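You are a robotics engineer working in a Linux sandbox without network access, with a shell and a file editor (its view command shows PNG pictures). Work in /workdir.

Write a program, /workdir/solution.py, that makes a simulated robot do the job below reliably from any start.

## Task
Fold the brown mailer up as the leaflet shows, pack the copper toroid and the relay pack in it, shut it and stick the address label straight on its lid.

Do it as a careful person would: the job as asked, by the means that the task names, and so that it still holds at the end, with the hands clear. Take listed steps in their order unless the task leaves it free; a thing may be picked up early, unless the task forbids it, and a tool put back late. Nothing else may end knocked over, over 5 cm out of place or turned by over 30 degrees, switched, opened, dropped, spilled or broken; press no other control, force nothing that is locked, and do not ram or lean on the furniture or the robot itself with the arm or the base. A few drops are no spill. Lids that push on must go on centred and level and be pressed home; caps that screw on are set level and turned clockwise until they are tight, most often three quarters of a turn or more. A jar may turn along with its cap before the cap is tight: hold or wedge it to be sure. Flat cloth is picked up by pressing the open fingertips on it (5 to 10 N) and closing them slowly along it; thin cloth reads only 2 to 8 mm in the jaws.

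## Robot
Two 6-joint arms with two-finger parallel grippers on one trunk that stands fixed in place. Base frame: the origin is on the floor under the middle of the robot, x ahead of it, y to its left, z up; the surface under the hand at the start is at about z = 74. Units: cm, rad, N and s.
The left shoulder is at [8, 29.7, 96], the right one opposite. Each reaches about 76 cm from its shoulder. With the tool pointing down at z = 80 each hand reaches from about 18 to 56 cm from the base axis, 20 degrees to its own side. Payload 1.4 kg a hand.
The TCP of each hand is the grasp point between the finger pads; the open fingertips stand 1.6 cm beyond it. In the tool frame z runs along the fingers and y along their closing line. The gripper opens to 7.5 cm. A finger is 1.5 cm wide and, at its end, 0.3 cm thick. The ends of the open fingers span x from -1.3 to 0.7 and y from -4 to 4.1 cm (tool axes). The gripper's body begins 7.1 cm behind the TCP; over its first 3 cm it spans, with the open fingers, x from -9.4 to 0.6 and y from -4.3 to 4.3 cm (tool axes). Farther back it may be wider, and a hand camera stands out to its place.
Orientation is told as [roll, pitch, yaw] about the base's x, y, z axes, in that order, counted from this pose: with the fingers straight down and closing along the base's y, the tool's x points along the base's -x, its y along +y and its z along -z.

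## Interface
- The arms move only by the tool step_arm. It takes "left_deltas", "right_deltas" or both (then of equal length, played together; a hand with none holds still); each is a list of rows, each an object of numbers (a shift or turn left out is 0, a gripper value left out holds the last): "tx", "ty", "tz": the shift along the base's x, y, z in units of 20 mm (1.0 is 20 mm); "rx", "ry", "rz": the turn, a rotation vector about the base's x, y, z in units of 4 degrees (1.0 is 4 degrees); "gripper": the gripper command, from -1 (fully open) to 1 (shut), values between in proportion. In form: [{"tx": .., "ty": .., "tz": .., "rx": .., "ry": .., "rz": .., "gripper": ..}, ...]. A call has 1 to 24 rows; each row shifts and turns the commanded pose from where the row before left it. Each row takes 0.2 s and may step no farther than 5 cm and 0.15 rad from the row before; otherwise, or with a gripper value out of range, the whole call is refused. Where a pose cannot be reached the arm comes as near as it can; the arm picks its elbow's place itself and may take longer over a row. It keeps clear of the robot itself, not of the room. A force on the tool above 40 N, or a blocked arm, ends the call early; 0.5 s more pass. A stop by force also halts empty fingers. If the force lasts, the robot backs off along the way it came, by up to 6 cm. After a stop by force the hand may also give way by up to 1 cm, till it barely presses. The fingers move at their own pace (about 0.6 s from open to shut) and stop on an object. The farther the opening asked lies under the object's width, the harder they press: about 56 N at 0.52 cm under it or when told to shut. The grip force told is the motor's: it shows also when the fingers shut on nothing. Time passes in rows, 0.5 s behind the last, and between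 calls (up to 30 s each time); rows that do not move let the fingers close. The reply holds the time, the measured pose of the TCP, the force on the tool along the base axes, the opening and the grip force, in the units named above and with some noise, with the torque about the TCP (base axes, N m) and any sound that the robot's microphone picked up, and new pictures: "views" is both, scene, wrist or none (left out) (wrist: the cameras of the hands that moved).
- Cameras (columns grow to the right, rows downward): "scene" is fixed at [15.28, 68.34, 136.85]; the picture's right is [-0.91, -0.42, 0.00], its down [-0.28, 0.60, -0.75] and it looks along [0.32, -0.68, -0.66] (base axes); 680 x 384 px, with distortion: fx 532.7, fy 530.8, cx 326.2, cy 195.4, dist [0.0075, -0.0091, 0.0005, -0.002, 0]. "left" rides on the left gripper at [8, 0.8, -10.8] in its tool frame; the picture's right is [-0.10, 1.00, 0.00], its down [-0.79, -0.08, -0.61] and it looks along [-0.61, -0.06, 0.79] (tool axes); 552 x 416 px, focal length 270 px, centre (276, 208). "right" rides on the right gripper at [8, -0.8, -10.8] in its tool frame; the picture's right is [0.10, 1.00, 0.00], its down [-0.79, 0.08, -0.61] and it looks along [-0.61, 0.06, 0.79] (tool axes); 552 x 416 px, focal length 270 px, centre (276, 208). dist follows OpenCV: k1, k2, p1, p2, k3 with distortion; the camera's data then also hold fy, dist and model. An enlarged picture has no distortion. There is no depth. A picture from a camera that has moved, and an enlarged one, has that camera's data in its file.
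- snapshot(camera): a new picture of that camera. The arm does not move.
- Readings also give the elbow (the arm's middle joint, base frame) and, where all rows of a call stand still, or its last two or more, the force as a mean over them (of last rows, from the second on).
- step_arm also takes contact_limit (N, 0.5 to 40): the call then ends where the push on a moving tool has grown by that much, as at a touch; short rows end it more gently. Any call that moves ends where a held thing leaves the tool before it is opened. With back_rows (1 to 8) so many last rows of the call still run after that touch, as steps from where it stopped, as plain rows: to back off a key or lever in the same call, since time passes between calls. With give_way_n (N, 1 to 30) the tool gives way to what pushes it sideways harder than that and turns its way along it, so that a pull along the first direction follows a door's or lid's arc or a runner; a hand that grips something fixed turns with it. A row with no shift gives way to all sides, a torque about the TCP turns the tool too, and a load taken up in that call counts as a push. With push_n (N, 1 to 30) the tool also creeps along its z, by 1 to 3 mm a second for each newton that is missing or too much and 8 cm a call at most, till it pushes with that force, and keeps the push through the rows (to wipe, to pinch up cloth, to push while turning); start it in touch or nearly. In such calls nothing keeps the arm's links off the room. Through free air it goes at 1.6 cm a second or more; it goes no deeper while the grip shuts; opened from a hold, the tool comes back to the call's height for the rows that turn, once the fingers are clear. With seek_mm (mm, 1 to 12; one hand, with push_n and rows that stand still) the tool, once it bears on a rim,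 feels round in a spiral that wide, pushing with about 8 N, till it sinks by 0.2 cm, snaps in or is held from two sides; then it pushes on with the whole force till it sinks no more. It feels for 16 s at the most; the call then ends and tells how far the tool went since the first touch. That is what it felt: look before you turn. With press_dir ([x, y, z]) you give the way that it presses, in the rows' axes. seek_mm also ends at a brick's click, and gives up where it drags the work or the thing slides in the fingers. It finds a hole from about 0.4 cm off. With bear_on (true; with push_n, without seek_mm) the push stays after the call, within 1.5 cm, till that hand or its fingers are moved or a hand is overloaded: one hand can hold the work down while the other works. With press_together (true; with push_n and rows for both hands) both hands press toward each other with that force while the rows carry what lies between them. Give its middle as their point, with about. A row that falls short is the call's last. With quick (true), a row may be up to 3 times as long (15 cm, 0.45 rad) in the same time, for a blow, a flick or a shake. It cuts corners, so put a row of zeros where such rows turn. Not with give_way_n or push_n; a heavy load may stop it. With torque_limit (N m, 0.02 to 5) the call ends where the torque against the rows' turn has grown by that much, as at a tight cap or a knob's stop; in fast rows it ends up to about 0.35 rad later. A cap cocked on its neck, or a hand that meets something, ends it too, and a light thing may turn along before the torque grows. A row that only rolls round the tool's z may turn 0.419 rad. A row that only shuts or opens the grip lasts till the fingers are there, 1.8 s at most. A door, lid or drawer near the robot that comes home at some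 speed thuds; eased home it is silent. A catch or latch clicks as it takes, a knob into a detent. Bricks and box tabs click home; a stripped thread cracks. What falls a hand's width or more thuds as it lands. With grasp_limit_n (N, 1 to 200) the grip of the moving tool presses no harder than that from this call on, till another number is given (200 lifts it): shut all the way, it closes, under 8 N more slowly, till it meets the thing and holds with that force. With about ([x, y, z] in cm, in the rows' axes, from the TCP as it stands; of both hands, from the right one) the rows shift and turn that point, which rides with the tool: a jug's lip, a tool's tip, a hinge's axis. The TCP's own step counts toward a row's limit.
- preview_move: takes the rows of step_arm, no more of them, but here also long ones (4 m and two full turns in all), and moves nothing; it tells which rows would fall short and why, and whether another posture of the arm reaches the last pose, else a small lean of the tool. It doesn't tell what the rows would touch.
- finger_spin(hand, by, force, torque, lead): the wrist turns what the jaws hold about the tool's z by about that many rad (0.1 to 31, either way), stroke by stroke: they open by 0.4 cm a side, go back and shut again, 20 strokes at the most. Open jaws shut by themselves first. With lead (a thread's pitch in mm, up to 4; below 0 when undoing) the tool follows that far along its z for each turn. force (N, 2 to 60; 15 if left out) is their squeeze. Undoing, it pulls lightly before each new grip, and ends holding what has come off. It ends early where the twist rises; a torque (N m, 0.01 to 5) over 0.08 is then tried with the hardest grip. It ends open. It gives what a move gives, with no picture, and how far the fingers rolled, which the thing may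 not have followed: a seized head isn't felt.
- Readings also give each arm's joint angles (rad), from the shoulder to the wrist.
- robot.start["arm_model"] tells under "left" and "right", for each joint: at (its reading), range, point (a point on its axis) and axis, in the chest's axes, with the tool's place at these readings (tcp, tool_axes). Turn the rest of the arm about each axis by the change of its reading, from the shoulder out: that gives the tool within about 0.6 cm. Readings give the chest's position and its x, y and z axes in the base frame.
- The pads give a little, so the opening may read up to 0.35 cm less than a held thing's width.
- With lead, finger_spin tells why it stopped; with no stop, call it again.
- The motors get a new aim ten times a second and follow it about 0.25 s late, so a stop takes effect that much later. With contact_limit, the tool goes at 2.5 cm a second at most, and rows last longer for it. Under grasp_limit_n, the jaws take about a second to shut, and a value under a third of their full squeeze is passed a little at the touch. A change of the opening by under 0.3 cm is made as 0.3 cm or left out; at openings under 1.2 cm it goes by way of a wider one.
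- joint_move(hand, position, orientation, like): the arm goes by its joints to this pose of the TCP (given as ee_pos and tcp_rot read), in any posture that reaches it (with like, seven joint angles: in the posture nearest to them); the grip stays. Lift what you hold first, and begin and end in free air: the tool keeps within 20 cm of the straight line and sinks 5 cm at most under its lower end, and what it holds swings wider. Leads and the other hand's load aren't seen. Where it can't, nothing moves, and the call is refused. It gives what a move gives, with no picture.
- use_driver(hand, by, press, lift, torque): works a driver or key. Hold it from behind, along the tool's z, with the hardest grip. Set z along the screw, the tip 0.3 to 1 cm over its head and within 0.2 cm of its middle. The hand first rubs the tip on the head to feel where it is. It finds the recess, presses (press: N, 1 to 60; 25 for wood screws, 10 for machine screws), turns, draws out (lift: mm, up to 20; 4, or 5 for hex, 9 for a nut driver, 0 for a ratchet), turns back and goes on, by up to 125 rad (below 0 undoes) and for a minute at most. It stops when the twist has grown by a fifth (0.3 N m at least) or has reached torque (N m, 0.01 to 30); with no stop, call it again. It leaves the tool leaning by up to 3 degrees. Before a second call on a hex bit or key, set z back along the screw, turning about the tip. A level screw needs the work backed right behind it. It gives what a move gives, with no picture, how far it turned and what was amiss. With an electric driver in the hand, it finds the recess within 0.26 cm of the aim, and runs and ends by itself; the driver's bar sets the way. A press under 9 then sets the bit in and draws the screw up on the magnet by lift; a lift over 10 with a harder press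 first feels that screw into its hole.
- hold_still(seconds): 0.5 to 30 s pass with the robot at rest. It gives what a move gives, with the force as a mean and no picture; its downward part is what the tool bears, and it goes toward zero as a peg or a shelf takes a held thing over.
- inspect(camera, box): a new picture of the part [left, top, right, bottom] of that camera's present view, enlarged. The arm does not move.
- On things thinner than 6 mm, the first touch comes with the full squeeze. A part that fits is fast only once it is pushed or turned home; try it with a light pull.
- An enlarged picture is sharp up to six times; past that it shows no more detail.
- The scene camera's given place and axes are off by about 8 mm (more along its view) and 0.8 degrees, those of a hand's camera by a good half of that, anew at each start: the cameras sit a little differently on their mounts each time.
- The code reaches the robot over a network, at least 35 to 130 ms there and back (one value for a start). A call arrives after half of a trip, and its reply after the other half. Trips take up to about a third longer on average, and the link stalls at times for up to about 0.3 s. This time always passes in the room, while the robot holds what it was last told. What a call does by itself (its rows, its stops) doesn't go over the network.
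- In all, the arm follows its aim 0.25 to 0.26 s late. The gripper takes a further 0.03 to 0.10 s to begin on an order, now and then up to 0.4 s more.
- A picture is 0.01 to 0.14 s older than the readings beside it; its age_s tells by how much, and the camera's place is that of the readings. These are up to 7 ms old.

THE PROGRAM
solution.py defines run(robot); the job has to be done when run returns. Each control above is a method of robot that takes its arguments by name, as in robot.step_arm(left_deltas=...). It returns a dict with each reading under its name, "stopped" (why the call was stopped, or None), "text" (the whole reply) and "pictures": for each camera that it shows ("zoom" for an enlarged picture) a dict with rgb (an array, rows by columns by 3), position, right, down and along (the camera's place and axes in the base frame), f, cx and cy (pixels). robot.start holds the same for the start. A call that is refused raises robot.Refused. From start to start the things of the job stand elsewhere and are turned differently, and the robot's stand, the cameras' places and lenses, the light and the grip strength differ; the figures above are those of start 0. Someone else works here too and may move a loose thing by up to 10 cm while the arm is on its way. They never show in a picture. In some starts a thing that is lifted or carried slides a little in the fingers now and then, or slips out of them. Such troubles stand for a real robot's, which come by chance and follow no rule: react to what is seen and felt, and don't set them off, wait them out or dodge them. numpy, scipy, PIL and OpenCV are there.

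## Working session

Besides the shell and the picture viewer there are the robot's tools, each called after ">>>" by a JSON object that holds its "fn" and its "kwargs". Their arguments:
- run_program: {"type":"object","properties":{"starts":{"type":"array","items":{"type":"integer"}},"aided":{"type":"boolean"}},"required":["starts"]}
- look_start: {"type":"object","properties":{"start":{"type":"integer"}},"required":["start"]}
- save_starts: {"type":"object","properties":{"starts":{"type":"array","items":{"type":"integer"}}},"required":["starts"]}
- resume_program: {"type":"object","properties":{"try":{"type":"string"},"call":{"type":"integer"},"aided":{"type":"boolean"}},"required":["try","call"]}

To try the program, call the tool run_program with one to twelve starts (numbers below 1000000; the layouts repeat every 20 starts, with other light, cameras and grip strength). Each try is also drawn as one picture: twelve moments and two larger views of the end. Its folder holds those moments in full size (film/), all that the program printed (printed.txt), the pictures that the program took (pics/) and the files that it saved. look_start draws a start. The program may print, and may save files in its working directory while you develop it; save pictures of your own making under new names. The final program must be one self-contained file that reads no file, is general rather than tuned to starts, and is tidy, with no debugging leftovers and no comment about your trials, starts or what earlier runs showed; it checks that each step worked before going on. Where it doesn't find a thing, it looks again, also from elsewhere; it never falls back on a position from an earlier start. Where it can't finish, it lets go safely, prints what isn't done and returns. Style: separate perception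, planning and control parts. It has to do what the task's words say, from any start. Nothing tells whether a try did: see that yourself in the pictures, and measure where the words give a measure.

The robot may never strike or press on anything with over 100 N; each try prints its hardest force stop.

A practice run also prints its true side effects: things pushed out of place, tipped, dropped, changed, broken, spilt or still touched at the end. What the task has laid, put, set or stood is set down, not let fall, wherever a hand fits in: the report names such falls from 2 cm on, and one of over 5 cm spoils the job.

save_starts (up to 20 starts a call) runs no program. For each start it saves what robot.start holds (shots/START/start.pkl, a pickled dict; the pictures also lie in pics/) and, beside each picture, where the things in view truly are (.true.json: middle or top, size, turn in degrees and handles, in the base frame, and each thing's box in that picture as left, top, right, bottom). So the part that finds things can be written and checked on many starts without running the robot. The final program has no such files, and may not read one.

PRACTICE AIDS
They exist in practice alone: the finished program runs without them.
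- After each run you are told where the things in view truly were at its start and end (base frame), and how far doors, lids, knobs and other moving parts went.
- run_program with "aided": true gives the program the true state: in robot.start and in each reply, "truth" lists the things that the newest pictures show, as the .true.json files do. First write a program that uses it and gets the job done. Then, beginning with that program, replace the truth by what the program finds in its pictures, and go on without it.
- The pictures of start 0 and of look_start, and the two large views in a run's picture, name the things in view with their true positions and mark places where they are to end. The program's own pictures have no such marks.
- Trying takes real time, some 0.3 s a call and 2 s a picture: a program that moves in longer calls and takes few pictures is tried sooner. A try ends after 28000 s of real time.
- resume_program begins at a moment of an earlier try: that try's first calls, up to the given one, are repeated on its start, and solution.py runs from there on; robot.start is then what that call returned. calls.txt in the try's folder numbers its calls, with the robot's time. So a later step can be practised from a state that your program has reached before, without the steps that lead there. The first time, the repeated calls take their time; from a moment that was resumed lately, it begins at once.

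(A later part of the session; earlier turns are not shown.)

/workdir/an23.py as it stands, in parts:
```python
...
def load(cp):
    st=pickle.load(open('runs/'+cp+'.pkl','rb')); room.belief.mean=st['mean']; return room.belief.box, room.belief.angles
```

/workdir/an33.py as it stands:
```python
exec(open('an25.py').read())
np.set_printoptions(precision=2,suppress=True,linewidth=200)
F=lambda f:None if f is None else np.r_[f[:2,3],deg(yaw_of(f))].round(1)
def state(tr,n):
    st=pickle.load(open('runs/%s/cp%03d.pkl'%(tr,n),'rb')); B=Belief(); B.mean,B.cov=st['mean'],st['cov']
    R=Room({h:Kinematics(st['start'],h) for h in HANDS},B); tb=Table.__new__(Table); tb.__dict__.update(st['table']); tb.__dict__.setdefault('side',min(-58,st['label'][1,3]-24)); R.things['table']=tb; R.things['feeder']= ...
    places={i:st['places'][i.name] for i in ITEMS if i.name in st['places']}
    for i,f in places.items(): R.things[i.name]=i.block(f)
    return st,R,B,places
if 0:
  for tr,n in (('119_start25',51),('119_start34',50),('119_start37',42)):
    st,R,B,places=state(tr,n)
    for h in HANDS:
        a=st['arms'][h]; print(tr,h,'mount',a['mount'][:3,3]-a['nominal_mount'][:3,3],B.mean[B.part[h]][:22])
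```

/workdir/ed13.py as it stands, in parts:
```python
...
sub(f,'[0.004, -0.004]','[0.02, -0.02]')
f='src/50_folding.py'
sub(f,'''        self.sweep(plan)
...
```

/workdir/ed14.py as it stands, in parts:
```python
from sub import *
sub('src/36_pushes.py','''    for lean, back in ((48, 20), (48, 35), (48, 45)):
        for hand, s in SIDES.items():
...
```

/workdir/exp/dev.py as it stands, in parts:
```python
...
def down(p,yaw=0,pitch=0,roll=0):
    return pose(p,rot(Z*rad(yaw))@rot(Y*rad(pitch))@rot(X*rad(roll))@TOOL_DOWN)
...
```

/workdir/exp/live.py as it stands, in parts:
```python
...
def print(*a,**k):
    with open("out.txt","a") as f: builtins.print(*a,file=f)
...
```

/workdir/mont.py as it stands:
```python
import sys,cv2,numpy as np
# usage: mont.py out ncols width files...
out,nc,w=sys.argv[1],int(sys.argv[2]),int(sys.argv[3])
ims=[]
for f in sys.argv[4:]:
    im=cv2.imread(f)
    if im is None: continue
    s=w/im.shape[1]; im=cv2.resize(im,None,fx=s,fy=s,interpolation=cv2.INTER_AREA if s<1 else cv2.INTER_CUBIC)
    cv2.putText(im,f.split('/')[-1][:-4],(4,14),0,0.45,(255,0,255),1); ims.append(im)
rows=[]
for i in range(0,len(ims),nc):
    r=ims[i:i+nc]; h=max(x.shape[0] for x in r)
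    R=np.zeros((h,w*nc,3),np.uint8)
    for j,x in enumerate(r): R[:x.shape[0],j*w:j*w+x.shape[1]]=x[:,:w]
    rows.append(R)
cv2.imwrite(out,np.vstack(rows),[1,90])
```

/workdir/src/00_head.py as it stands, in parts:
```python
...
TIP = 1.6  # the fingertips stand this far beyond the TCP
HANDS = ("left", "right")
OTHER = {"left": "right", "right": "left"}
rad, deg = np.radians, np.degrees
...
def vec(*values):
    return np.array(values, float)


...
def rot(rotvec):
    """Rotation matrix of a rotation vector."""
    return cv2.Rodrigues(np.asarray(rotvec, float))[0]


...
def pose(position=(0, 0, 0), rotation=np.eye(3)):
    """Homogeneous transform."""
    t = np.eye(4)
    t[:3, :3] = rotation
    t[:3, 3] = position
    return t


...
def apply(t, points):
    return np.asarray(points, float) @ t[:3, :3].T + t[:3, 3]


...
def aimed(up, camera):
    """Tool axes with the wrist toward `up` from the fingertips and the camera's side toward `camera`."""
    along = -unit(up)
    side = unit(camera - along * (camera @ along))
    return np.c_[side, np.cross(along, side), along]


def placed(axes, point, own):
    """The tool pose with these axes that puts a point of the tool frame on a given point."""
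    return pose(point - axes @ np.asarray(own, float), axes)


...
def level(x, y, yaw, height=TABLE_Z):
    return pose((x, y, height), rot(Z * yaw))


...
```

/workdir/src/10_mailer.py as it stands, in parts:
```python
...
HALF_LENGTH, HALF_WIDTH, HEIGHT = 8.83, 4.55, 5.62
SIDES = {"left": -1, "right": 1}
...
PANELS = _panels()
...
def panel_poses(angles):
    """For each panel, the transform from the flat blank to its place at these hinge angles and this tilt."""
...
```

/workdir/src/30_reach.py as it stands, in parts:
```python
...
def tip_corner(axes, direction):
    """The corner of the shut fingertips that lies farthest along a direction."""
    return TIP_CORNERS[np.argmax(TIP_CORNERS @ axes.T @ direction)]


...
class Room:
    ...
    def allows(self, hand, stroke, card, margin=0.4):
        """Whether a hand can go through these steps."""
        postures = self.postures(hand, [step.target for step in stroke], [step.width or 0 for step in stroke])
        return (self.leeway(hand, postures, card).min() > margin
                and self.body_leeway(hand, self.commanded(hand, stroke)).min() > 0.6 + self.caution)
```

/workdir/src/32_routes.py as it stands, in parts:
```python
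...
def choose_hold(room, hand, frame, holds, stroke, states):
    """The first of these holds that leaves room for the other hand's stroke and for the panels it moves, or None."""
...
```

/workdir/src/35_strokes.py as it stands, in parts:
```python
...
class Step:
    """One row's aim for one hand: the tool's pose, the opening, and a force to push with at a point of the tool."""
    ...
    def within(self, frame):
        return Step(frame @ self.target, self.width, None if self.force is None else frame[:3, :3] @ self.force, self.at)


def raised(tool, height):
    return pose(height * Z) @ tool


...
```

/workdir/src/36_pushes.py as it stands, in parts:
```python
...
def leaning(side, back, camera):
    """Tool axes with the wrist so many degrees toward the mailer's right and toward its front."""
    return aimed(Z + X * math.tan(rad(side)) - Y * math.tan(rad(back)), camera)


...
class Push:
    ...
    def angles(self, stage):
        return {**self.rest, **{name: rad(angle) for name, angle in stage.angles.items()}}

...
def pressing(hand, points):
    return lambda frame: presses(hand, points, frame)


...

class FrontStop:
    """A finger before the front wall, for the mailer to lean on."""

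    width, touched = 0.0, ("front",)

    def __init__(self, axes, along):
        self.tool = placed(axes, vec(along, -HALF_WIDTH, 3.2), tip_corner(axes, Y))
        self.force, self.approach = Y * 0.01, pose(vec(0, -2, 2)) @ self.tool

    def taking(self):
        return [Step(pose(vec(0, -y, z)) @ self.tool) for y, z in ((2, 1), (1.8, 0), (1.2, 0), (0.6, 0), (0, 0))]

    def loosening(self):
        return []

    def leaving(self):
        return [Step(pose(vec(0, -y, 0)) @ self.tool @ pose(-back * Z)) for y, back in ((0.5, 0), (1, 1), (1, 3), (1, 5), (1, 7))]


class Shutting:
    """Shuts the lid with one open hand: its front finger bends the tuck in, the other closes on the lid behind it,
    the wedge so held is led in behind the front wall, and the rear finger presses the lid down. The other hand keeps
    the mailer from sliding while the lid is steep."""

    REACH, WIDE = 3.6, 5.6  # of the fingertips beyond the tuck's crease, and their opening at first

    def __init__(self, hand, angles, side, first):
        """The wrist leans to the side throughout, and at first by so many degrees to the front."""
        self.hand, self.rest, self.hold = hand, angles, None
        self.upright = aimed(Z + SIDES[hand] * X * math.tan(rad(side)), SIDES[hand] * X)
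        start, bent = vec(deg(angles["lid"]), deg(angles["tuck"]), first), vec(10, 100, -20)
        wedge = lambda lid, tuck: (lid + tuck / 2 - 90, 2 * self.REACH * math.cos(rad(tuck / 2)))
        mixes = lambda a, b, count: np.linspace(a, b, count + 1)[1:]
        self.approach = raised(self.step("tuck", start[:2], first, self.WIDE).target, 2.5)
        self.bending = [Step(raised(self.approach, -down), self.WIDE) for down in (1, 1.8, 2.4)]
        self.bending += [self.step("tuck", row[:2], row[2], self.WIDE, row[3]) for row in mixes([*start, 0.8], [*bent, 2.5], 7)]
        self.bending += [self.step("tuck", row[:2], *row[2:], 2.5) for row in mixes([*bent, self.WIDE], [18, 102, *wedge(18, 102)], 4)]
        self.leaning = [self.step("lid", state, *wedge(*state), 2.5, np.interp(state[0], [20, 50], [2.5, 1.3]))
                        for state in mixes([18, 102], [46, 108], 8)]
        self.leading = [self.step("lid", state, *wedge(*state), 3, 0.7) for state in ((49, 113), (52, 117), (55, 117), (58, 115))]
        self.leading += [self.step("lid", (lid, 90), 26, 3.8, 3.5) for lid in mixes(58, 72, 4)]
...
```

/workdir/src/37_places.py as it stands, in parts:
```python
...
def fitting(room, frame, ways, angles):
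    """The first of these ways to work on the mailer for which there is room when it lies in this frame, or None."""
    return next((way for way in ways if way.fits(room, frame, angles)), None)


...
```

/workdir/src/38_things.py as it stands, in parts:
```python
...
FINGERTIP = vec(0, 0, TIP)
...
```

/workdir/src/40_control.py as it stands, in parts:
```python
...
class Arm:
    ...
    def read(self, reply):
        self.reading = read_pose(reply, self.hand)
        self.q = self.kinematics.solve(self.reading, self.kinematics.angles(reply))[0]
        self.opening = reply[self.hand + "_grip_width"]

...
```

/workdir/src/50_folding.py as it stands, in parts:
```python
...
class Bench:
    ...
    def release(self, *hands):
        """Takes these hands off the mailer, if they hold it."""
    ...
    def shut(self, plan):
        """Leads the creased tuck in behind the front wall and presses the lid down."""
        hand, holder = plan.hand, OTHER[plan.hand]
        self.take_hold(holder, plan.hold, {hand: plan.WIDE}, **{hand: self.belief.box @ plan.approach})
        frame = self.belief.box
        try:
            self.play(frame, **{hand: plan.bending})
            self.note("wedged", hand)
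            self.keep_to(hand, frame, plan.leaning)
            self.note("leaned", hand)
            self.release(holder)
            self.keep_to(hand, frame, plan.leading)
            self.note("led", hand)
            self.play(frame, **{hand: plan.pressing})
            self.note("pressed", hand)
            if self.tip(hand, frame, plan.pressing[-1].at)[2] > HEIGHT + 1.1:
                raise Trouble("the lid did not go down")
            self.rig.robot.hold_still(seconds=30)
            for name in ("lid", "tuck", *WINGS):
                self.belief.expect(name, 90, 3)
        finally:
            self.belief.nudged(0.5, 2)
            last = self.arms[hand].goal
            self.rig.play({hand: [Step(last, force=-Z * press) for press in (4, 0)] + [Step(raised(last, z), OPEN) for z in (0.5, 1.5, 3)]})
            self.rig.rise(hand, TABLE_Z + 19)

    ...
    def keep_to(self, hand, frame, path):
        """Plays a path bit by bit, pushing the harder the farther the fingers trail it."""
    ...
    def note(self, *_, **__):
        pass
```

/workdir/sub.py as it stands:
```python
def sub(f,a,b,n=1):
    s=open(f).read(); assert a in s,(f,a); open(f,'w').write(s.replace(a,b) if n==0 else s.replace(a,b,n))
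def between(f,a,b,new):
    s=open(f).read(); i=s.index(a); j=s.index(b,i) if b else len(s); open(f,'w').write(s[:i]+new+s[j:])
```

```bash
cd /workdir && cp -r src old/src_0530
python3 - <<'E'
from sub import *
f='src/36_pushes.py'
s=open(f).read()
i=s.index('class FrontStop:')
s=s[:i]+'''class FrontStop:
    """A finger before the front wall, for the mailer to lean on."""

    width, touched = 0.0, ("front",)

    def __init__(self, axes, along):
        self.tool = placed(axes, vec(along, 0.25 - HALF_WIDTH, 2.6), tip_corner(axes, Y))
        self.force, self.approach = Y * 0.01, pose(vec(0, -2, 2)) @ self.tool

    def taking(self):
        return [Step(pose(vec(0, -y, z)) @ self.tool) for y, z in ((2, 1), (1.8, 0), (1.2, 0), (0.6, 0), (0, 0))]

    def loosening(self):
        return []

    def leaving(self):
        return [Step(pose(vec(0, -y, z)) @ self.tool) for y, z in ((0.6, 0), (1.4, 0.3), (2, 1), (2, 2))]


class Shutting:
    """Shuts the lid with one open hand: its front finger bends the tuck in, the other closes on the lid behind it,
    the wedge so held is led in behind the front wall, and the rear finger presses the lid down. The other hand keeps
    the mailer from sliding."""

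    REACH, WIDE = 3.6, 5.6  # of the fingertips beyond the tuck's crease, and their opening at first

    def __init__(self, hand, angles, side, first):
        """The wrist leans to the side throughout, and at first by so many degrees to the front."""
        self.hand, self.rest, self.hold = hand, angles, None
        self.upright = aimed(Z + SIDES[hand] * X * math.tan(rad(side)), SIDES[hand] * X)
        start, bent = vec(deg(angles["lid"]), deg(angles["tuck"]), first), vec(10, 100, -20)
        mixes = lambda a, b, count: np.linspace(a, b, count + 1)[1:]
        self.approach = raised(self.step("tuck", start[:2], first, self.WIDE).target, 2.5)
        self.bending = [Step(raised(self.approach, -down), self.WIDE) for down in (1, 1.8, 2.4)]
        self.bending += [self.step("tuck", row[:2], row[2], self.WIDE, row[3]) for row in mixes([*start, 0.8], [*bent, 2.5], 7)]
        self.bending += [self.step("tuck", row[:2], *row[2:], 2.5) for row in mixes([*bent, self.WIDE], [18, 102, *self.wedge(18, 102, self.REACH)], 4)]
        course = [*mixes([18, 102, self.REACH], [46, 110, 3.5], 8), (49, 114, 3.4), (52, 118, 3.2), (55, 120, 3), (58, 119, 2.8),
                  (62, 115, 2.6), (66, 110, 2.4)]
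        self.leading = [self.step("lid", row[:2], *self.wedge(*row), 3, np.interp(row[0], [20, 60], [2.5, 1])) for row in course]
        self.pressing = [self.step("lid", (lid, 90), lean, width, force) for lid, lean, width, force in (
            (68, 13, 3.9, 3.5), (70, 9, 4.3, 4), (72, 4, 4.8, 4), (74, 0, 5.5, 4.5), (76, 0, 6.4, 5), (79, 0, 6.4, 5), (83, 0, 6.4, 6),
            (87, 0, 6.4, 8), (90, 0, 6.4, 10), (90, 0, 6.4, 13), (90, 0, 6.4, 13))]

    def state(self, lid, tuck):
        return {**self.rest, "lid": rad(lid), "tuck": rad(tuck)}

    def wedge(self, lid, tuck, reach):
        """The wrist's lean and the opening with one fingertip on the lid and the other so far along the tuck."""
        _, back, up = self.REACH * -vec(0, -math.sin(rad(lid)), math.cos(rad(lid))) - reach * vec(0, -math.sin(rad(lid + tuck)), math.cos(rad(lid + tuck)))
        return deg(math.atan2(up, back)), math.hypot(back, up)

    def step(self, panel, state, lean, width, down=0.0, forward=0.0):
        """The step with a fingertip on the tuck or the lid, at these angles of the two; the wrist leans to the front."""
        way, axes = 1 if panel == "tuck" else -1, rot(X * rad(lean)) @ self.upright
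        spot = vec(SIDES[self.hand], PANELS["tuck"][1][1] + way * self.REACH, 0)
        tip = vec(0.6, -way * np.sign(self.upright[1, 1]) * width / 2, TIP)
        return Step(placed(axes, apply(panel_poses(self.state(*state))[panel], spot), tip), width, -Z * down - Y * forward, tip)

    def fits(self, room, frame, _):
        stroke = [Step(self.approach, self.WIDE)] + self.bending[::3] + self.leading[::-3] + self.pressing[::2]
        if not room.allows(self.hand, [step.within(frame) for step in stroke], None):
            return False
        s = -SIDES[self.hand]
        stops = [FrontStop(leaning(s * side, front, s * X + Y * turn), s * along)
                 for along in (0.5, 1.5, 2.5, 3.5) for side in (56, 64, 48) for front in (14, 24) for turn in (0, 0.5)]
        self.hold = choose_hold(room, OTHER[self.hand], frame, stops, stroke, [self.rest, self.state(46, 110)])
        return self.hold is not None


def shuttings(angles):
    return (Shutting(hand, angles, side, first) for first in (-8, 4) for side in (30, 40) for hand in HANDS)
'''
open(f,'w').write(s)
E
cat an25.py | head -20; cat > an86.py <<'E'
exec(open('an33.py').read())
st,R,B,places=state('139_start165',524)
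A=B.angles
p=Shutting('left',A,30,-8)
for row in [(18,102,3.6),(46,110,3.5),(55,120,3),(66,110,2.4)]: print(row,p.wedge(*row))
for s in p.leading[6:]+p.pressing[:6]: print(apply(s.target,[[0.6,k*s.width/2,TIP] for k in(-1,1)]).round(1).tolist(),round(s.width,1))
def show(A):
  for yaw in (-100,-92,-84):
    row=[]
    for x in (33,35,37,39,41):
        cell=''
        for y in (-12,-6,0,6,12):
            q=fitting(R,level(x,y,rad(yaw)),shuttings(A),A)
            cell+='  .' if q is None else ' %s%d'%(q.hand[0],abs(apply(q.hold.tool,FINGERTIP)[0]))
        row.append(cell)
    print(yaw,' |'.join(row))
t=time.time(); show(A); print(time.time()-t)
E
python3 an86.py
```

```text
exec(open('an0.py').read())
def pics_of(path):
    D=pickle.load(open(path,'rb')); out=[]
    for d in D['pics']:
        p=Picture.__new__(Picture); p.__dict__.update(d); p.smooth=cv2.GaussianBlur(p.rgb.astype(np.float32),(0,0),0.7)+4; p.warmth=1-p.smooth[...,2]/p.smooth[...,0]; p.__dict__.setdefault('sleeves',np.zeros((0,3))); out.append(p)
    B=Belief(); B.mean,B.cov=D['mean'].copy(),D['cov'].copy()
    return out,B,D['truth']
(18, 102, 3.6) (np.float64(-21.000000000000007), 4.5311068155588305)
(46, 110, 3.5) (np.float64(9.847664504625259), 4.073216467141558)
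(55, 120, 3) (np.float64(16.051724435372922), 3.340658617698013)
(66, 110, 2.4) (np.float64(15.059090063208611), 3.579090935325959)
[[-1.0, -2.8, 9.1], [-1.0, 1.3, 9.6]] 4.1
[[-1.0, -3.0, 8.6], [-1.0, 1.0, 9.3]] 4.1
[[-1.0, -2.9, 8.3], [-1.0, 0.8, 9.1]] 3.8
[[-1.0, -2.7, 8.0], [-1.0, 0.7, 8.9]] 3.5
[[-1.0, -2.7, 7.8], [-1.0, 0.5, 8.7]] 3.3
[[-1.0, -2.8, 7.6], [-1.0, 0.4, 8.5]] 3.3
[[-1.0, -3.1, 7.3], [-1.0, 0.2, 8.2]] 3.4
[[-1.0, -3.5, 7.0], [-1.0, 0.0, 7.9]] 3.6
[[-1.0, -3.9, 6.9], [-1.0, -0.1, 7.7]] 3.9
[[-1.0, -4.4, 6.9], [-1.0, -0.1, 7.6]] 4.3
[[-1.0, -5.0, 7.1], [-1.0, -0.2, 7.4]] 4.8
[[-1.0, -5.8, 7.2], [-1.0, -0.3, 7.2]] 5.5
[[-1.0, -6.7, 7.1], [-1.0, -0.3, 7.1]] 6.4
[[-1.0, -6.8, 6.8], [-1.0, -0.4, 6.8]] 6.4
-100  r2 l2 l2 l2 r2 | r0 r0 r0 r0 l3 | r0 r0 r0 l3 l3 | r0 r0 r0 l0 l1 | r0 r0 r0 r0  .
-92  l2 l2 l2 l2 l3 | l2 l2 l2 l2 l3 | r0 r0 l0 l0 l0 | r1 r0 r0 l0 l0 | r1 r0 l0 l0 l0
-84  l2 l2 l2 l2 l2 | l2 l0 l0 l0 l0 | r1 l0 l0 l0 l0 | r1 r1 l0 l0 l0 | r1 l0 l0 l0 l0
23.797170877456665
```

```bash
cd /workdir && python3 - <<'E'
from sub import *
sub('src/50_folding.py','''            self.keep_to(hand, frame, plan.leaning)
            self.note("leaned", hand)
            self.release(holder)
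            self.keep_to''','''            self.keep_to''',1)
E
for s in 164 166 179 162 172; do echo == $s; sed -n '/TASK back/,$p' runs/139_start$s/out.txt | cut -c1-165 | grep -v "^ *\[" | head -$([ $s -gt 163 -a $s != 172 ] && echo 24 || echo 12); done
```

```text
== 164
TASK back call 118 t 230 real 366 cpu 55
  move [  31.9    0.1 -114. ] -> [ 30.  -3. -92.]
  look[122] box [  31.9    0.1 -114. ] err [0.2 0.5 1. ] rfe=0/3
     held[123] l tip [-4.5 -4.6  2.8] w 0.24 f [-4.8, 3.1, 9.9]  
  obs[132] box [ 30.5  -3.  -91.5] err [0.1 0.4 0.5] front=77/76 lfe=0/2 ro=0/2 rfe=0/3
  look[135] box [ 30.6  -3.  -91.5] err [0.2 0.4 0.5] lfe=0/2 rfe=0/4
back: a move fell short
     trouble: front=75 ['fold_back', 'tilt_base', 'take_hold', 'take_down', 'play', 'play', 'play_rows', '<lambda>', '_', 'send']
  obs[147] box [ 30.8  -3.3 -91.7] err [0.2 0.4 1.3] front=77/76 lfe=0/2 ri=0/-2 rfe=0/3
TASK back call 147 t 285 real 437 cpu 67
  look[151] box [ 30.8  -3.3 -91.7] err [0.2 0.4 1.3] lfe=0/2 rfe=0/4
back: a move fell short
     trouble: front=76 ['fold_back', 'tilt_base', 'take_hold', 'take_down', 'play', 'play', 'play_rows', '<lambda>', '_', 'send']
  obs[163] box [ 31.   -3.3 -91.6] err [0.2 0.4 1.4] front=77/76 lfe=0/2 rbe=0/3 rfe=0/3
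TASK back call 163 t 315 real 474 cpu 74
  move [ 31.   -3.3 -91.6] -> [ 30.   6. -92.]
  look[167] box [ 31.   -3.3 -91.7] err [0.2 0.4 1.3] rbe=0/3 rfe=0/3
     slid[169] l tip [-24.9  -1.9   0.4] w 0.00 f [-9.0, -2.1, 10.1] lags [1.3 1.4 0.8 1.7] right [-8.  -3.4 10.6] 
     slid[170] l tip [-26.4  -1.1   0.4] w 0.00 f [-5.6, -3.1, 9.0] lags [0.4 0.  0.2 0.5] right [-4.5 -5.4  9. ] 
  obs[175] box [ 29.8   4.2 -91.2] err [0.  0.5 0.8] front=77/75 rfe=0/3
  move [ 29.8   4.2 -91.2] -> [ 30.   3. -83.]
  look[178] box [ 29.8   4.2 -91.2] err [0.  0.5 0.8] rfe=0/3
     slid[180] l tip [-16.1  -0.9   0.4] w 0.00 f [8.0, 1.5, 5.6] lags [-0.9 -0.1  1.  -0.2] right [-8.2  0.4  9.2] 
     slid[181] l tip [-16.1  -1.6   0.5] w 0.00 f [6.6, -0.4, 5.9] lags [-0.2 -0.1  1.  -0.2] right [-6.5  0.1  9.9] 
== 166
TASK back call 164 t 335 real 407 cpu 49
  look[168] box [ 37.5  -0.1 -93.3] err [-0.7 -0.2 -0.3] 
     held[170] r tip [ 2.7 -4.8  3.6] w 0.25 f [-3.8, -0.5, 10.2]  
  look[173] box [ 37.7  -0.2 -93.4] err [-0.7 -0.2 -0.4] 
     held[174] l tip [-6.6  6.9 -0.1] w 0.00 f [-4.0, 1.5, 21.8]  
     tilted[178] r tip [2.5 2.4 9.8] w 0.00 f [-12.3, 1.0, 1.7]  back=7 front=76
  look[189] box [ 37.7  -0.2 -93.4] err [ 2.1  0.5 -0.4] front=60/89!! back=6/22!!
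back: the mailer is not where it was
     trouble: front=60 back=6 ['fold_back', 'tilt_base', 'take_hold', '<lambda>', '_', 'look']
  obs[198] box [ 34.5  -0.6 -95.4] err [-0.7 -0.2 -0.4] TILT 6 front=60/80!! back=6/0!!
TASK back call 198 t 414 real 500 cpu 55
  move [ 34.5  -0.6 -95.4] -> [ 37.5   0.  -92. ]
  look[202] box [ 34.5  -0.6 -95.3] err [-0.7 -0.2 -0.3] TILT 6 front=60/80!! back=6/0!!
     held[203] l tip [-2.3 -3.9  8.2] w 0.00 f [-7.4, 3.6, 1.1]  
back: the holding hand missed the front
     trouble: front=60 back=6 ['fold_back', 'stroke', 'prepare', '<lambda>', '_', 'move', 'carry', 'take_hold', 'take_down']
  obs[212] box [ 34.6  -0.6 -95.4] err [-0.6 -0.2 -0.4] TILT 6 front=60/66!! back=6/0!! lfe=0/4 rt=0/3 rfe=0/2
TASK front call 212 t 440 real 535 cpu 61
  move [ 34.6  -0.6 -95.4] -> [ 37.5   0.  -92. ]
  look[216] box [ 34.6  -0.6 -95.4] err [-0.6 -0.2 -0.4] TILT 6 front=60/65!! back=6/0!! lfe=0/4 rt=0/3 ri=0/2 rfe=0/4
     held[218] l tip [ 0.2 -3.2  8.4] w 0.00 f [-7.1, 5.1, 0.4]  
front: the holding hand missed the front
     trouble: front=60 back=6 ['fold_front', 'stroke', 'prepare', '<lambda>', '_', 'move', 'carry', 'take_hold', 'take_down']
  obs[227] box [ 34.6  -0.6 -95.4] err [-0.6 -0.2 -0.4] TILT 6 front=60/66!! back=6/0!! lfe=0/5!! rt=0/3 ri=0/3 rfe=0/5!!
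== 179
TASK back call 234 t 447 real 575 cpu 61
  move [ 35.8  21.3 -83.4] -> [ 31.5   9.  -92. ]
  look[238] box [ 35.8  21.3 -83.4] err [-1.4  0.1 -0.4] rfe=-1/1
     held[240] l tip [-4.5 -5.   2.7] w 0.23 f [-4.2, -2.9, 9.9]  
  obs[249] box [ 32.1   9.2 -91.4] err [-1.4  0.1  0.6] front=79/78
  look[251] box [ 32.1   9.2 -91.5] err [-1.4  0.1  0.5] 
     held[253] l tip [-2.6 -4.8  3.6] w 0.26 f [-3.4, 0.3, 11.6]  
  look[256] box [ 32.4   9.2 -90.9] err [-1.6  0.1  0.1] 
     held[257] r tip [ 6.6  6.2 -0. ] w 0.00 f [-1.9, 0.2, 15.9]  
     tilted[260] l tip [-2.8  1.3  8.8] w 0.26 f [-8.7, -1.2, 0.7]  front=94 back=43 ro=3
  look[270] box [ 32.3   9.  -91.1] err [-1.8  0.1 -0.1] back=3/22!!
     held[271] r tip [12.2 -2.2 -0.2] w 0.00 f [0.9, 3.0, 17.0]  
     handed[271] r tip [12.2 -2.2 -0.2] w 0.00 f [0.9, 3.0, 17.0]  front=88 back=3
  look[279] box [ 32.2   8.8 -92.9] err [-1.9 -0.1 -1.9] back=3/22!! lid=-4/0
     at[281] l tip [-5.4 19.8  6.7] w 0.00 f [9.5, 0.4, -3.2] angles [27.   8.1  1.8] lag [-0.2  0.2 -0. ] more [-0.2  0.3 -0. ] 
     at[282] l tip [-5.5 11.8 14.7] w 0.00 f [9.7, 0.5, -1.2] angles [62.   8.1  1.8] lag [-0.1  0.4  0.1] more [-0.4  0.8  0. ] 
     at[283] l tip [-5.5  1.8 16. ] w 0.00 f [7.9, 1.4, -0.9] angles [97.   8.1  1.8] lag [-0.1 -0.2  0.3] more [-0.5  0.5  0.4] 
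     at[284] l tip [-5.7 -7.  11.3] w 0.00 f [6.5, 2.5, -2.2] angles [132.    8.1   1.8] lag [ 0.1 -0.2  0.3] more [-0.4  0.3  0.8] 
     pushed[284] l tip [-5.7 -7.  11.3] w 0.00 f [6.5, 2.5, -2.2]  
  obs[291] box [ 32.6   8.7 -91.2] err [-1.3 -0.1 -0.2] TILT 8 front=79/90!! ri=0/2
TASK back call 291 t 622 real 893 cpu 115
  look[295] box [ 32.6   8.8 -91.3] err [-1.3  0.  -0.3] TILT 8 front=79/90!! back=9/-2!! lid=-1/2 rfe=-1/2
     held[297] l tip [-3.3 -5.3  2.6] w 0.23 f [3.2, 2.7, 5.3]  
  look[299] box [ 32.6   8.8 -91.3] err [-0.9 -0.9 -1.3] TILT 2 back=9/-2!! lid=-1/2 ro=2/-1 rfe=-1/2
== 162
TASK back call 190 t 349 real 493 cpu 76
  move [  37.1    3.2 -109.3] -> [ 36.   3. -92.]
  look[194] box [  37.1    3.2 -109.3] err [0.8 0.4 0.7] 
     held[195] l tip [-4.4 -4.5  2.8] w 0.25 f [-5.1, 0.6, 10.6]  
  obs[204] box [ 36.4   3.2 -91.5] err [0.7 0.3 0.5] front=78/77
  look[206] box [ 36.4   3.2 -91.5] err [0.7 0.3 0.5] 
     held[208] r tip [ 2.8 -4.4  3.8] w 0.25 f [-4.9, -0.7, 11.9]  
  look[211] box [ 36.6   3.2 -91.6] err [0.7 0.3 0.4] 
     held[212] l tip [-6.4  6.9  0. ] w 0.00 f [-0.5, -0.8, 23.0]  
     tilted[216] r tip [2.8 2.  9.3] w 0.25 f [-12.6, 0.5, 0.3]  front=95 back=47 lo=3
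  look[225] box [ 37.    3.2 -91. ] err [0.8 0.2 1. ] 
     held[226] l tip [-11.9  -1.9   0.1] w 0.00 f [0.8, -0.6, 24.1]  
== 172
TASK back call 156 t 294 real 389 cpu 46
  look[158] box [ 33.1   8.1 -88.2] err [-0.9  0.2  0.8] lfe=-1/1
     held[160] l tip [-3.3 -4.5  3.5] w 0.25 f [-2.3, -2.5, 11.6]  
  look[162] box [ 33.7   8.4 -88. ] err [-0.9  0.4  1. ] lfe=-1/1
     held[163] r tip [6.8 6.2 0.1] w 0.00 f [-1.4, 1.4, 17.5]  
     tilted[167] l tip [-3.   0.8  8.8] w 0.25 f [-6.3, -0.8, -0.3]  front=93 ro=3 back=43
  look[176] box [ 33.7   8.2 -87.7] err [-1.   0.2  1.3] 
     held[177] r tip [12.2 -3.5 -0.1] w 0.00 f [-0.7, 3.0, 21.9]  
     handed[177] r tip [12.2 -3.5 -0.1] w 0.00 f [-0.7, 3.0, 21.9]  front=86 back=20
  look[183] box [ 33.7   8.3 -87.8] err [-1.   0.3  1.2] rt=0/-1
     at[185] l tip [-5.6 19.6  6.6] w 0.00 f [10.5, 0.8, -3.4] angles [27.   8.1  1.8] lag [0.  0.4 0.1] more [0.  0.5 0.1] 
     at[186] l tip [-5.9 12.3 14.3] w 0.00 f [8.6, 0.2, -3.7] angles [62.   8.1  1.8] lag [ 0.3 -0.1  0.5] more [0.4 0.4 0.7] 
```

```bash
cd /workdir && ls runs/139_start179/s2[5-9]*.jpg runs/139_start166/s1[789]*.jpg runs/139_start164/s2[0-4]*.jpg | tr '\n' ' '; sed -n '/TASK back call 163/,$p' runs/139_start164/out.txt | cut -c1-150 | grep -v "^ *\[" | sed -n 12,36p; grep -E "^(25[7-9]|26[0-9]) " runs/139_start179/log.txt | cut -c1-150;  grep -E "^(17[4-9]|18[0-4]) " runs/139_start166/log.txt | cut -c1-150; python3 mont.py v/a.jpg 3 520 runs/139_start179/s26*_tilted.jpg runs/139_start179/s27*_handed.jpg runs/139_start166/s17*_tilted.jpg runs/139_start162/s21*_tilted.jpg runs/139_start164/s2*_tilted.jpg runs/139_start164/s2[01]*_handed.jpg
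```

```text
runs/139_start164/s200_tilted.jpg runs/139_start164/s210_look_left.jpg runs/139_start164/s212_handed.jpg runs/139_start164/s217_look_right.jpg runs/139_start164/s230_obs_left.jpg runs/139_start164/s230_obs_right.jpg runs/139_start164/s230_obs_scene.jpg runs/139_start164/s233_look_left.jpg runs/139_start164/s236_look_right.jpg runs/139_start164/s237_trouble.jpg runs/139_start164/s246_obs_left.jpg runs/139_start164/s246_obs_right.jpg runs/139_start164/s246_obs_scene.jpg runs/139_start166/s173_look_left.jpg runs/139_start166/s179_tilted.jpg runs/139_start166/s189_look_left.jpg runs/139_start166/s190_trouble.jpg runs/139_start166/s198_obs_left.jpg runs/139_start166/s198_obs_right.jpg runs/139_start166/s198_obs_scene.jpg runs/139_start179/s251_look_left.jpg runs/139_start179/s256_look_right.jpg runs/139_start179/s261_tilted.jpg runs/139_start179/s270_look_right.jpg runs/139_start179/s272_handed.jpg runs/139_start179/s279_look_left.jpg runs/139_start179/s291_obs_left.jpg runs/139_start179/s291_obs_right.jpg runs/139_start179/s291_obs_scene.jpg runs/139_start179/s295_look_left.jpg runs/139_start179/s299_look_right.jpg   obs[187] box [ 30.2   3.3 -84. ] err [0.1 0.5 1. ] front=77/76 rfe=0/3
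  look[189] box [ 30.2   3.3 -84. ] err [0.1 0.5 1. ] rfe=0/3
     held[191] r tip [ 3.  -4.2  3.7] w 0.24 f [-3.1, -1.0, 12.4]  
  look[194] box [ 30.6   3.4 -84.3] err [-0.2  0.5  0.7] front=86/89 rfe=0/3
     held[195] l tip [-6.6  6.6 -0. ] w 0.00 f [-2.0, -2.6, 22.3]  
     tilted[199] r tip [2.9 2.  9.2] w 0.24 f [-13.0, -0.7, 0.8]  front=94 back=48 lo=3
  look[210] box [ 30.5   4.3 -84.1] err [-0.2  1.3  0.9] front=86/89 rfe=0/3
     held[211] l tip [-13.7  -3.3   0.2] w 0.00 f [-0.7, -0.2, 21.3]  
     handed[211] l tip [-13.7  -3.3   0.2] w 0.00 f [-0.7, -0.2, 21.3]  front=86 back=21
  look[217] box [ 30.6   3.8 -84.6] err [-0.1  0.7  0.4] 
     at[219] r tip [ 5.8 20.1  6.4] w 0.00 f [9.4, 1.9, -4.1] angles [27.   8.1  1.8] lag [-0.2  0.3 -0.2] more [-0.3  0.3 -0.3] 
     at[221] r tip [ 5.5 12.3 15.2] w 0.00 f [5.7, -0.2, -2.3] angles [62.   8.1  1.8] lag [ 0.1  0.  -0.4] more [-0.4  1.1 -0.5] 
     at[222] r tip [ 5.9  1.7 16. ] w 0.00 f [8.5, 1.1, 0.3] angles [97.   8.1  1.8] lag [-0.3 -0.1  0.3] more [-0.7  1.  -0.2] 
     at[223] r tip [ 5.7 -6.9 11.5] w 0.00 f [5.6, 0.2, -1.6] angles [132.    8.1   1.8] lag [-0.1 -0.3  0.1] more [-0.8  0.7 -0.1] 
     pushed[223] r tip [ 5.7 -6.9 11.5] w 0.00 f [5.6, 0.2, -1.6]  
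  obs[230] box [ 31.3   3.6 -84.3] err [0.3 0.5 0.7] TILT 21 front=77/81 lo=0/-4 li=0/-2 rbe=0/-2 rfe=0/3
TASK back call 230 t 506 real 798 cpu 128
  look[233] box [ 31.3   3.6 -84.3] err [0.3 0.5 0.7] TILT 21 front=77/82!! back=20/-13!! lid=0/15!! lo=0/-4 ro=0/-3 rbe=0/-2 rfe=0/2
     held[235] l tip [-5.4 -6.5  1.7] w 0.22 f [-4.7, 0.6, 4.8]  
  look[236] box [ 31.3   3.6 -84.3] err [ 1.5 -1.4 -0.3] TILT 4 front=92/89 back=21/-13!! lid=0/15!! lo=0/-4 ro=3/-3!! rbe=1/-2
back: the mailer is not where it was
     trouble: front=92 back=21 ro=3 ['fold_back', 'tilt_base', 'take_hold', '<lambda>', '_', 'look']
  obs[246] box [ 31.    4.8 -81.6] err [0.2 0.5 1.4] TILT 19 front=78/92!! lo=0/-3 lt=0/4 ro=0/-3 rt=0/3 rbe=1/-2
TASK back call 246 t 553 real 881 cpu 150
  look[250] box [ 30.9   4.8 -81.6] err [0.1 0.5 1.4] TILT 19 front=78/92!! back=19/-8!! lid=0/9!! lo=0/-3 lt=0/4 ro=0/-3 rt=0/5!! rbe=1/-2
257 534.1 r8 [28.98, 12.12, 79.25] w0.26 f[-3.6, -0.3, 11.6] | [39.72, 3.36, 76.4] w0.00 f[-1.9, 0.2, 15.9]
258 539.6 l24 [31.44, 12.2, 81.28] w0.26 f[-5.5, -0.5, -1.2] | [39.75, 3.37, 76.44] w0.00 f[-1.4, 0.0, 16.4]
259 544.8 l23 [34.94, 12.32, 82.7] w0.26 f[-8.7, -1.2, 0.7] | [39.76, 3.39, 76.45] w0.00 f[-1.2, 0.4, 16.0]
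260 553.4 hold_still [35.01, 12.37, 82.67] w0.26 f[-8.2, -0.1, 0.2] | [39.76, 3.39, 76.43] w0.00 f[-1.7, 0.6, 16.0]
262 559.0 l24 [31.82, 12.22, 81.64] w0.26 f[6.2, 2.9, -2.7] | [39.74, 3.37, 76.4] w0.00 f[-0.4, -0.4, 16.2]
263 559.9 l2 [31.7, 12.14, 81.58] w0.26 f[6.8, 3.9, -3.9] | [39.74, 3.36, 76.4] w0.00 f[-1.2, -0.1, 16.7]
264 562.0 r7 [31.62, 11.97, 81.7] w0.26 f[7.0, 3.2, -2.2] | [40.58, 3.67, 79.86] w0.00 f[-0.5, 0.4, -3.6]
265 567.4 l24 [29.42, 11.77, 79.72] w0.26 f[5.3, 1.4, -2.7] | [40.61, 3.68, 79.97] w0.00 f[-0.1, 0.1, -4.3]
266 568.4 l2 [29.34, 11.79, 79.59] w0.26 f[4.8, 1.8, -3.8] | [40.62, 3.69, 79.99] w0.00 f[-0.1, -0.1, -3.4]
267 569.6 l3 [28.86, 11.88, 79.27] w0.26 f[-1.2, -0.2, 12.3] | [40.64, 3.7, 80.02] w0.00 f[0.2, -0.4, -3.7]
268 573.3 r15 [28.85, 11.88, 79.26] w0.26 f[-1.6, 0.6, 13.1] | [32.03, -2.41, 78.09] w0.00 f[4.0, 2.9, -3.2]
269 574.2 r2 [28.85, 11.88, 79.26] w0.26 f[-0.8, 0.4, 13.1] | [32.09, -2.43, 78.25] w0.00 f[5.0, 3.4, -5.0]
174 357.4 l8 [45.66, 6.44, 75.34] w0.00 f[-4.0, 1.5, 21.8] | [33.24, -2.5, 79.22] w0.25 f[-2.6, 0.8, 9.5]
175 363.0 r24 [45.67, 6.43, 75.36] w0.00 f[-3.0, 2.2, 22.6] | [36.12, -2.68, 81.99] w0.25 f[-7.4, 0.0, 0.1]
176 366.6 r24 [45.83, 6.3, 75.72] w0.00 f[-1.0, 1.3, 3.7] | [37.21, -2.82, 83.64] w0.00 f[0.3, 0.3, 0.7]
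177 372.0 r23 [45.84, 6.25, 75.86] w0.00 f[0.1, 1.0, 2.2] | [40.53, -3.11, 84.04] w0.00 f[-12.3, 1.0, 1.7]
178 380.6 hold_still [45.84, 6.24, 75.86] w0.00 f[0.1, 0.7, 1.7] | [40.62, -3.13, 84.04] w0.00 f[-11.0, 0.0, 2.7]
180 386.4 r24 [45.84, 6.24, 75.86] w0.00 f[0.6, 0.6, 1.7] | [37.1, -2.76, 82.57] w0.00 f[6.5, -0.7, -2.9]
181 388.6 r8 [45.84, 6.24, 75.86] w0.00 f[-0.4, 0.0, 1.5] | [35.92, -2.46, 82.1] w0.00 f[7.7, 0.3, -2.9]
182 390.5 l6 [49.48, 1.37, 85.95] w0.00 f[0.8, -0.8, -4.3] | [35.91, -2.46, 82.1] w0.00 f[5.8, 0.9, -3.2]
183 396.1 r24 [49.52, 1.35, 86.07] w0.00 f[1.1, 0.9, -4.1] | [33.58, -2.25, 79.54] w0.00 f[2.1, -1.7, 3.2]
184 397.2 r2 [49.53, 1.35, 86.09] w0.00 f[0.9, -0.4, -4.0] | [33.56, -2.24, 79.45] w0.00 f[1.2, -0.6, 3.8]
```

View /workdir/v/a.jpg

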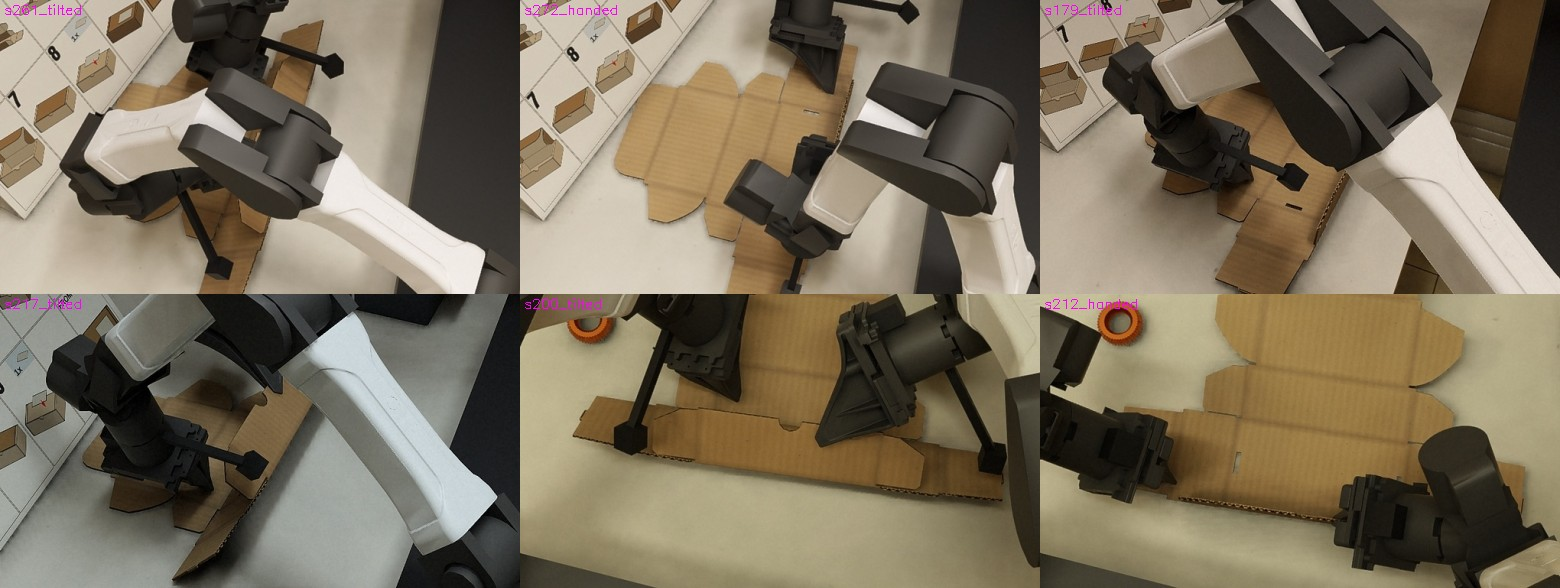

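```bash
cd /workdir && cat > an87.py <<'E'
exec(open('an33.py').read())
import glob,re
for s in (161,165,169,172,162,163,166):
    print('==',s,[l.strip()[:70] for l in open('runs/139_start%d/out.txt'%s) if 'stopped in' in l][:7])
    fs=sorted(glob.glob('runs/139_start%d/cp*.pkl'%s))
    for f in (fs[-6:] if s!=166 else fs[6:11]):
        st=pickle.load(open(f,'rb'))
        print(f[-7:-4],*[(h[0],(st['arms'][h]['command'][:3,3]-st['arms'][h]['reading'][:3,3]).round(1).tolist()) for h in HANDS])
E
python3 an87.py; grep -n "stopped in" runs/139_start166/out.txt | head -3;  grep -rh "stopped in" runs/139_start166/printed.txt runs/139_start166/calls.txt | head -3
```

```text
== 161 ['[545] stopped in row 2 (left hand): the held thing left the tool; the ', '[554] stopped in row 7 (left hand): the held thing left the tool; the ', '[556] stopped in row 8 (left hand): the held thing left the tool; the ', '[567] stopped in row 2 (left hand): the arm was blocked (hand on somet']
619 ('l', [0.3, 0.5, 0.2]) ('r', [0.0, -0.3, 0.9])
628 ('l', [0.3, -0.4, 0.4]) ('r', [-0.7, -0.2, 0.0])
637 ('l', [0.3, -0.3, 0.5]) ('r', [-0.4, -0.2, 0.0])
646 ('l', [0.2, -0.5, 0.5]) ('r', [-0.5, -0.3, -0.2])
655 ('l', [0.3, -0.4, 0.6]) ('r', [-0.5, -0.1, -0.0])
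664 ('l', [0.2, -0.4, 0.6]) ('r', [-0.7, -0.3, -0.1])
== 165 ['[545] stopped in row 2 (left hand): the held thing left the tool; the ', '[549] stopped in row 3 (left hand): the held thing left the tool; the ']
524 ('l', [-0.4, -0.2, -0.3]) ('r', [0.3, 0.1, 1.1])
565 ('l', [-0.4, 0.4, -0.2]) ('r', [0.4, -0.8, 0.5])
599 ('l', [-0.3, 0.5, -0.1]) ('r', [0.2, -0.5, 0.4])
606 ('l', [0.9, -0.3, 0.6]) ('r', [0.7, -0.2, 0.3])
613 ('l', [0.6, -0.3, 0.4]) ('r', [0.4, -0.4, -0.2])
620 ('l', [-0.2, 0.0, 0.3]) ('r', [0.4, -0.5, -0.3])
== 169 ['[630] stopped in row 4 (left hand): the held thing left the tool; the ', '[631] stopped in row 3 (left hand): the held thing left the tool; the ', '[644] stopped in row 7 (left hand): the held thing left the tool; the ']
663 ('l', [-0.4, 0.4, 0.0]) ('r', [1.3, 0.3, 1.4])
696 ('l', [0.1, -0.4, 1.4]) ('r', [1.2, 0.6, 1.8])
731 ('l', [0.1, -0.6, 1.3]) ('r', [1.4, 0.6, 1.6])
765 ('l', [0.1, -0.5, 1.6]) ('r', [1.1, 0.6, 1.6])
799 ('l', [0.0, -0.5, 1.4]) ('r', [1.1, 0.6, 1.8])
833 ('l', [0.5, -0.8, 1.6]) ('r', [1.2, 0.4, 1.7])
== 172 ['[549] stopped in row 1 (right hand): the held thing left the tool; the', '[552] stopped in row 4 (right hand): the held thing left the tool; the']
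472 ('l', [-0.3, 0.1, 0.1]) ('r', [0.2, -0.1, 0.1])
498 ('l', [0.1, 0.2, 0.2]) ('r', [-0.7, -0.2, -0.3])
520 ('l', [-0.0, -0.0, 0.9]) ('r', [0.1, 0.2, 0.7])
571 ('l', [1.0, -0.2, 1.6]) ('r', [-0.3, -0.5, -0.0])
621 ('l', [0.9, -0.1, 0.8]) ('r', [0.4, 0.0, 0.7])
644 ('l', [0.6, -0.4, 0.9]) ('r', [-0.4, -0.5, -0.4])
== 162 ['[601] stopped in row 2 (left hand): the held thing left the tool; the ', '[602] stopped in row 6 (left hand): the held thing left the tool; the ', '[610] stopped in row 2 (left hand): the held thing left the tool; the ']
532 ('l', [-0.1, 0.1, -0.2]) ('r', [-0.5, -0.5, -0.1])
559 ('l', [-0.7, 0.6, -0.4]) ('r', [0.3, 0.4, 0.9])
584 ('l', [-0.0, 0.2, 0.9]) ('r', [0.2, 0.2, 1.1])
623 ('l', [-0.3, 0.5, -0.2]) ('r', [0.3, 0.1, 1.0])
676 ('l', [-0.3, 0.5, 0.3]) ('r', [0.4, 0.0, 1.1])
699 ('l', [0.2, -0.9, 1.1]) ('r', [-0.6, 0.0, -0.0])
== 163 ['[584] stopped in row 6 (right hand): the held thing left the tool; the', '[598] stopped in row 2 (right hand): the held thing left the tool; the', '[603] stopped in row 3 (right hand): the held thing left the tool; the']
527 ('l', [-0.2, 0.3, -0.0]) ('r', [-0.0, -0.1, -0.1])
551 ('l', [-0.4, 0.9, -0.0]) ('r', [0.3, -0.1, 0.8])
576 ('l', [-0.7, 0.6, 0.1]) ('r', [0.2, -0.0, 0.6])
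620 ('l', [-0.4, -0.1, 1.0]) ('r', [-0.4, -0.6, -0.3])
655 ('l', [-0.3, 0.3, 0.1]) ('r', [-0.5, -0.2, -0.0])
678 ('l', [-0.4, 0.1, 0.3]) ('r', [-0.6, -0.2, -0.2])
== 166 ['[176] stopped in row 12 (right hand): the held thing left the tool; th']
124 ('l', [0.3, -0.5, -0.3]) ('r', [-0.1, 0.1, 0.0])
137 ('l', [-0.4, 0.3, 0.3]) ('r', [0.2, -0.1, 1.0])
164 ('l', [0.2, 0.0, 1.2]) ('r', [-0.1, 0.1, 0.2])
198 ('l', [-3.6, 4.5, -6.4]) ('r', [-0.0, 0.3, 1.2])
212 ('l', [-3.2, 4.8, -6.4]) ('r', [-0.2, 0.2, 0.3])
56:   [176] stopped in row 12 (right hand): the held thing left the tool; the commanded pose is now the measured one
```

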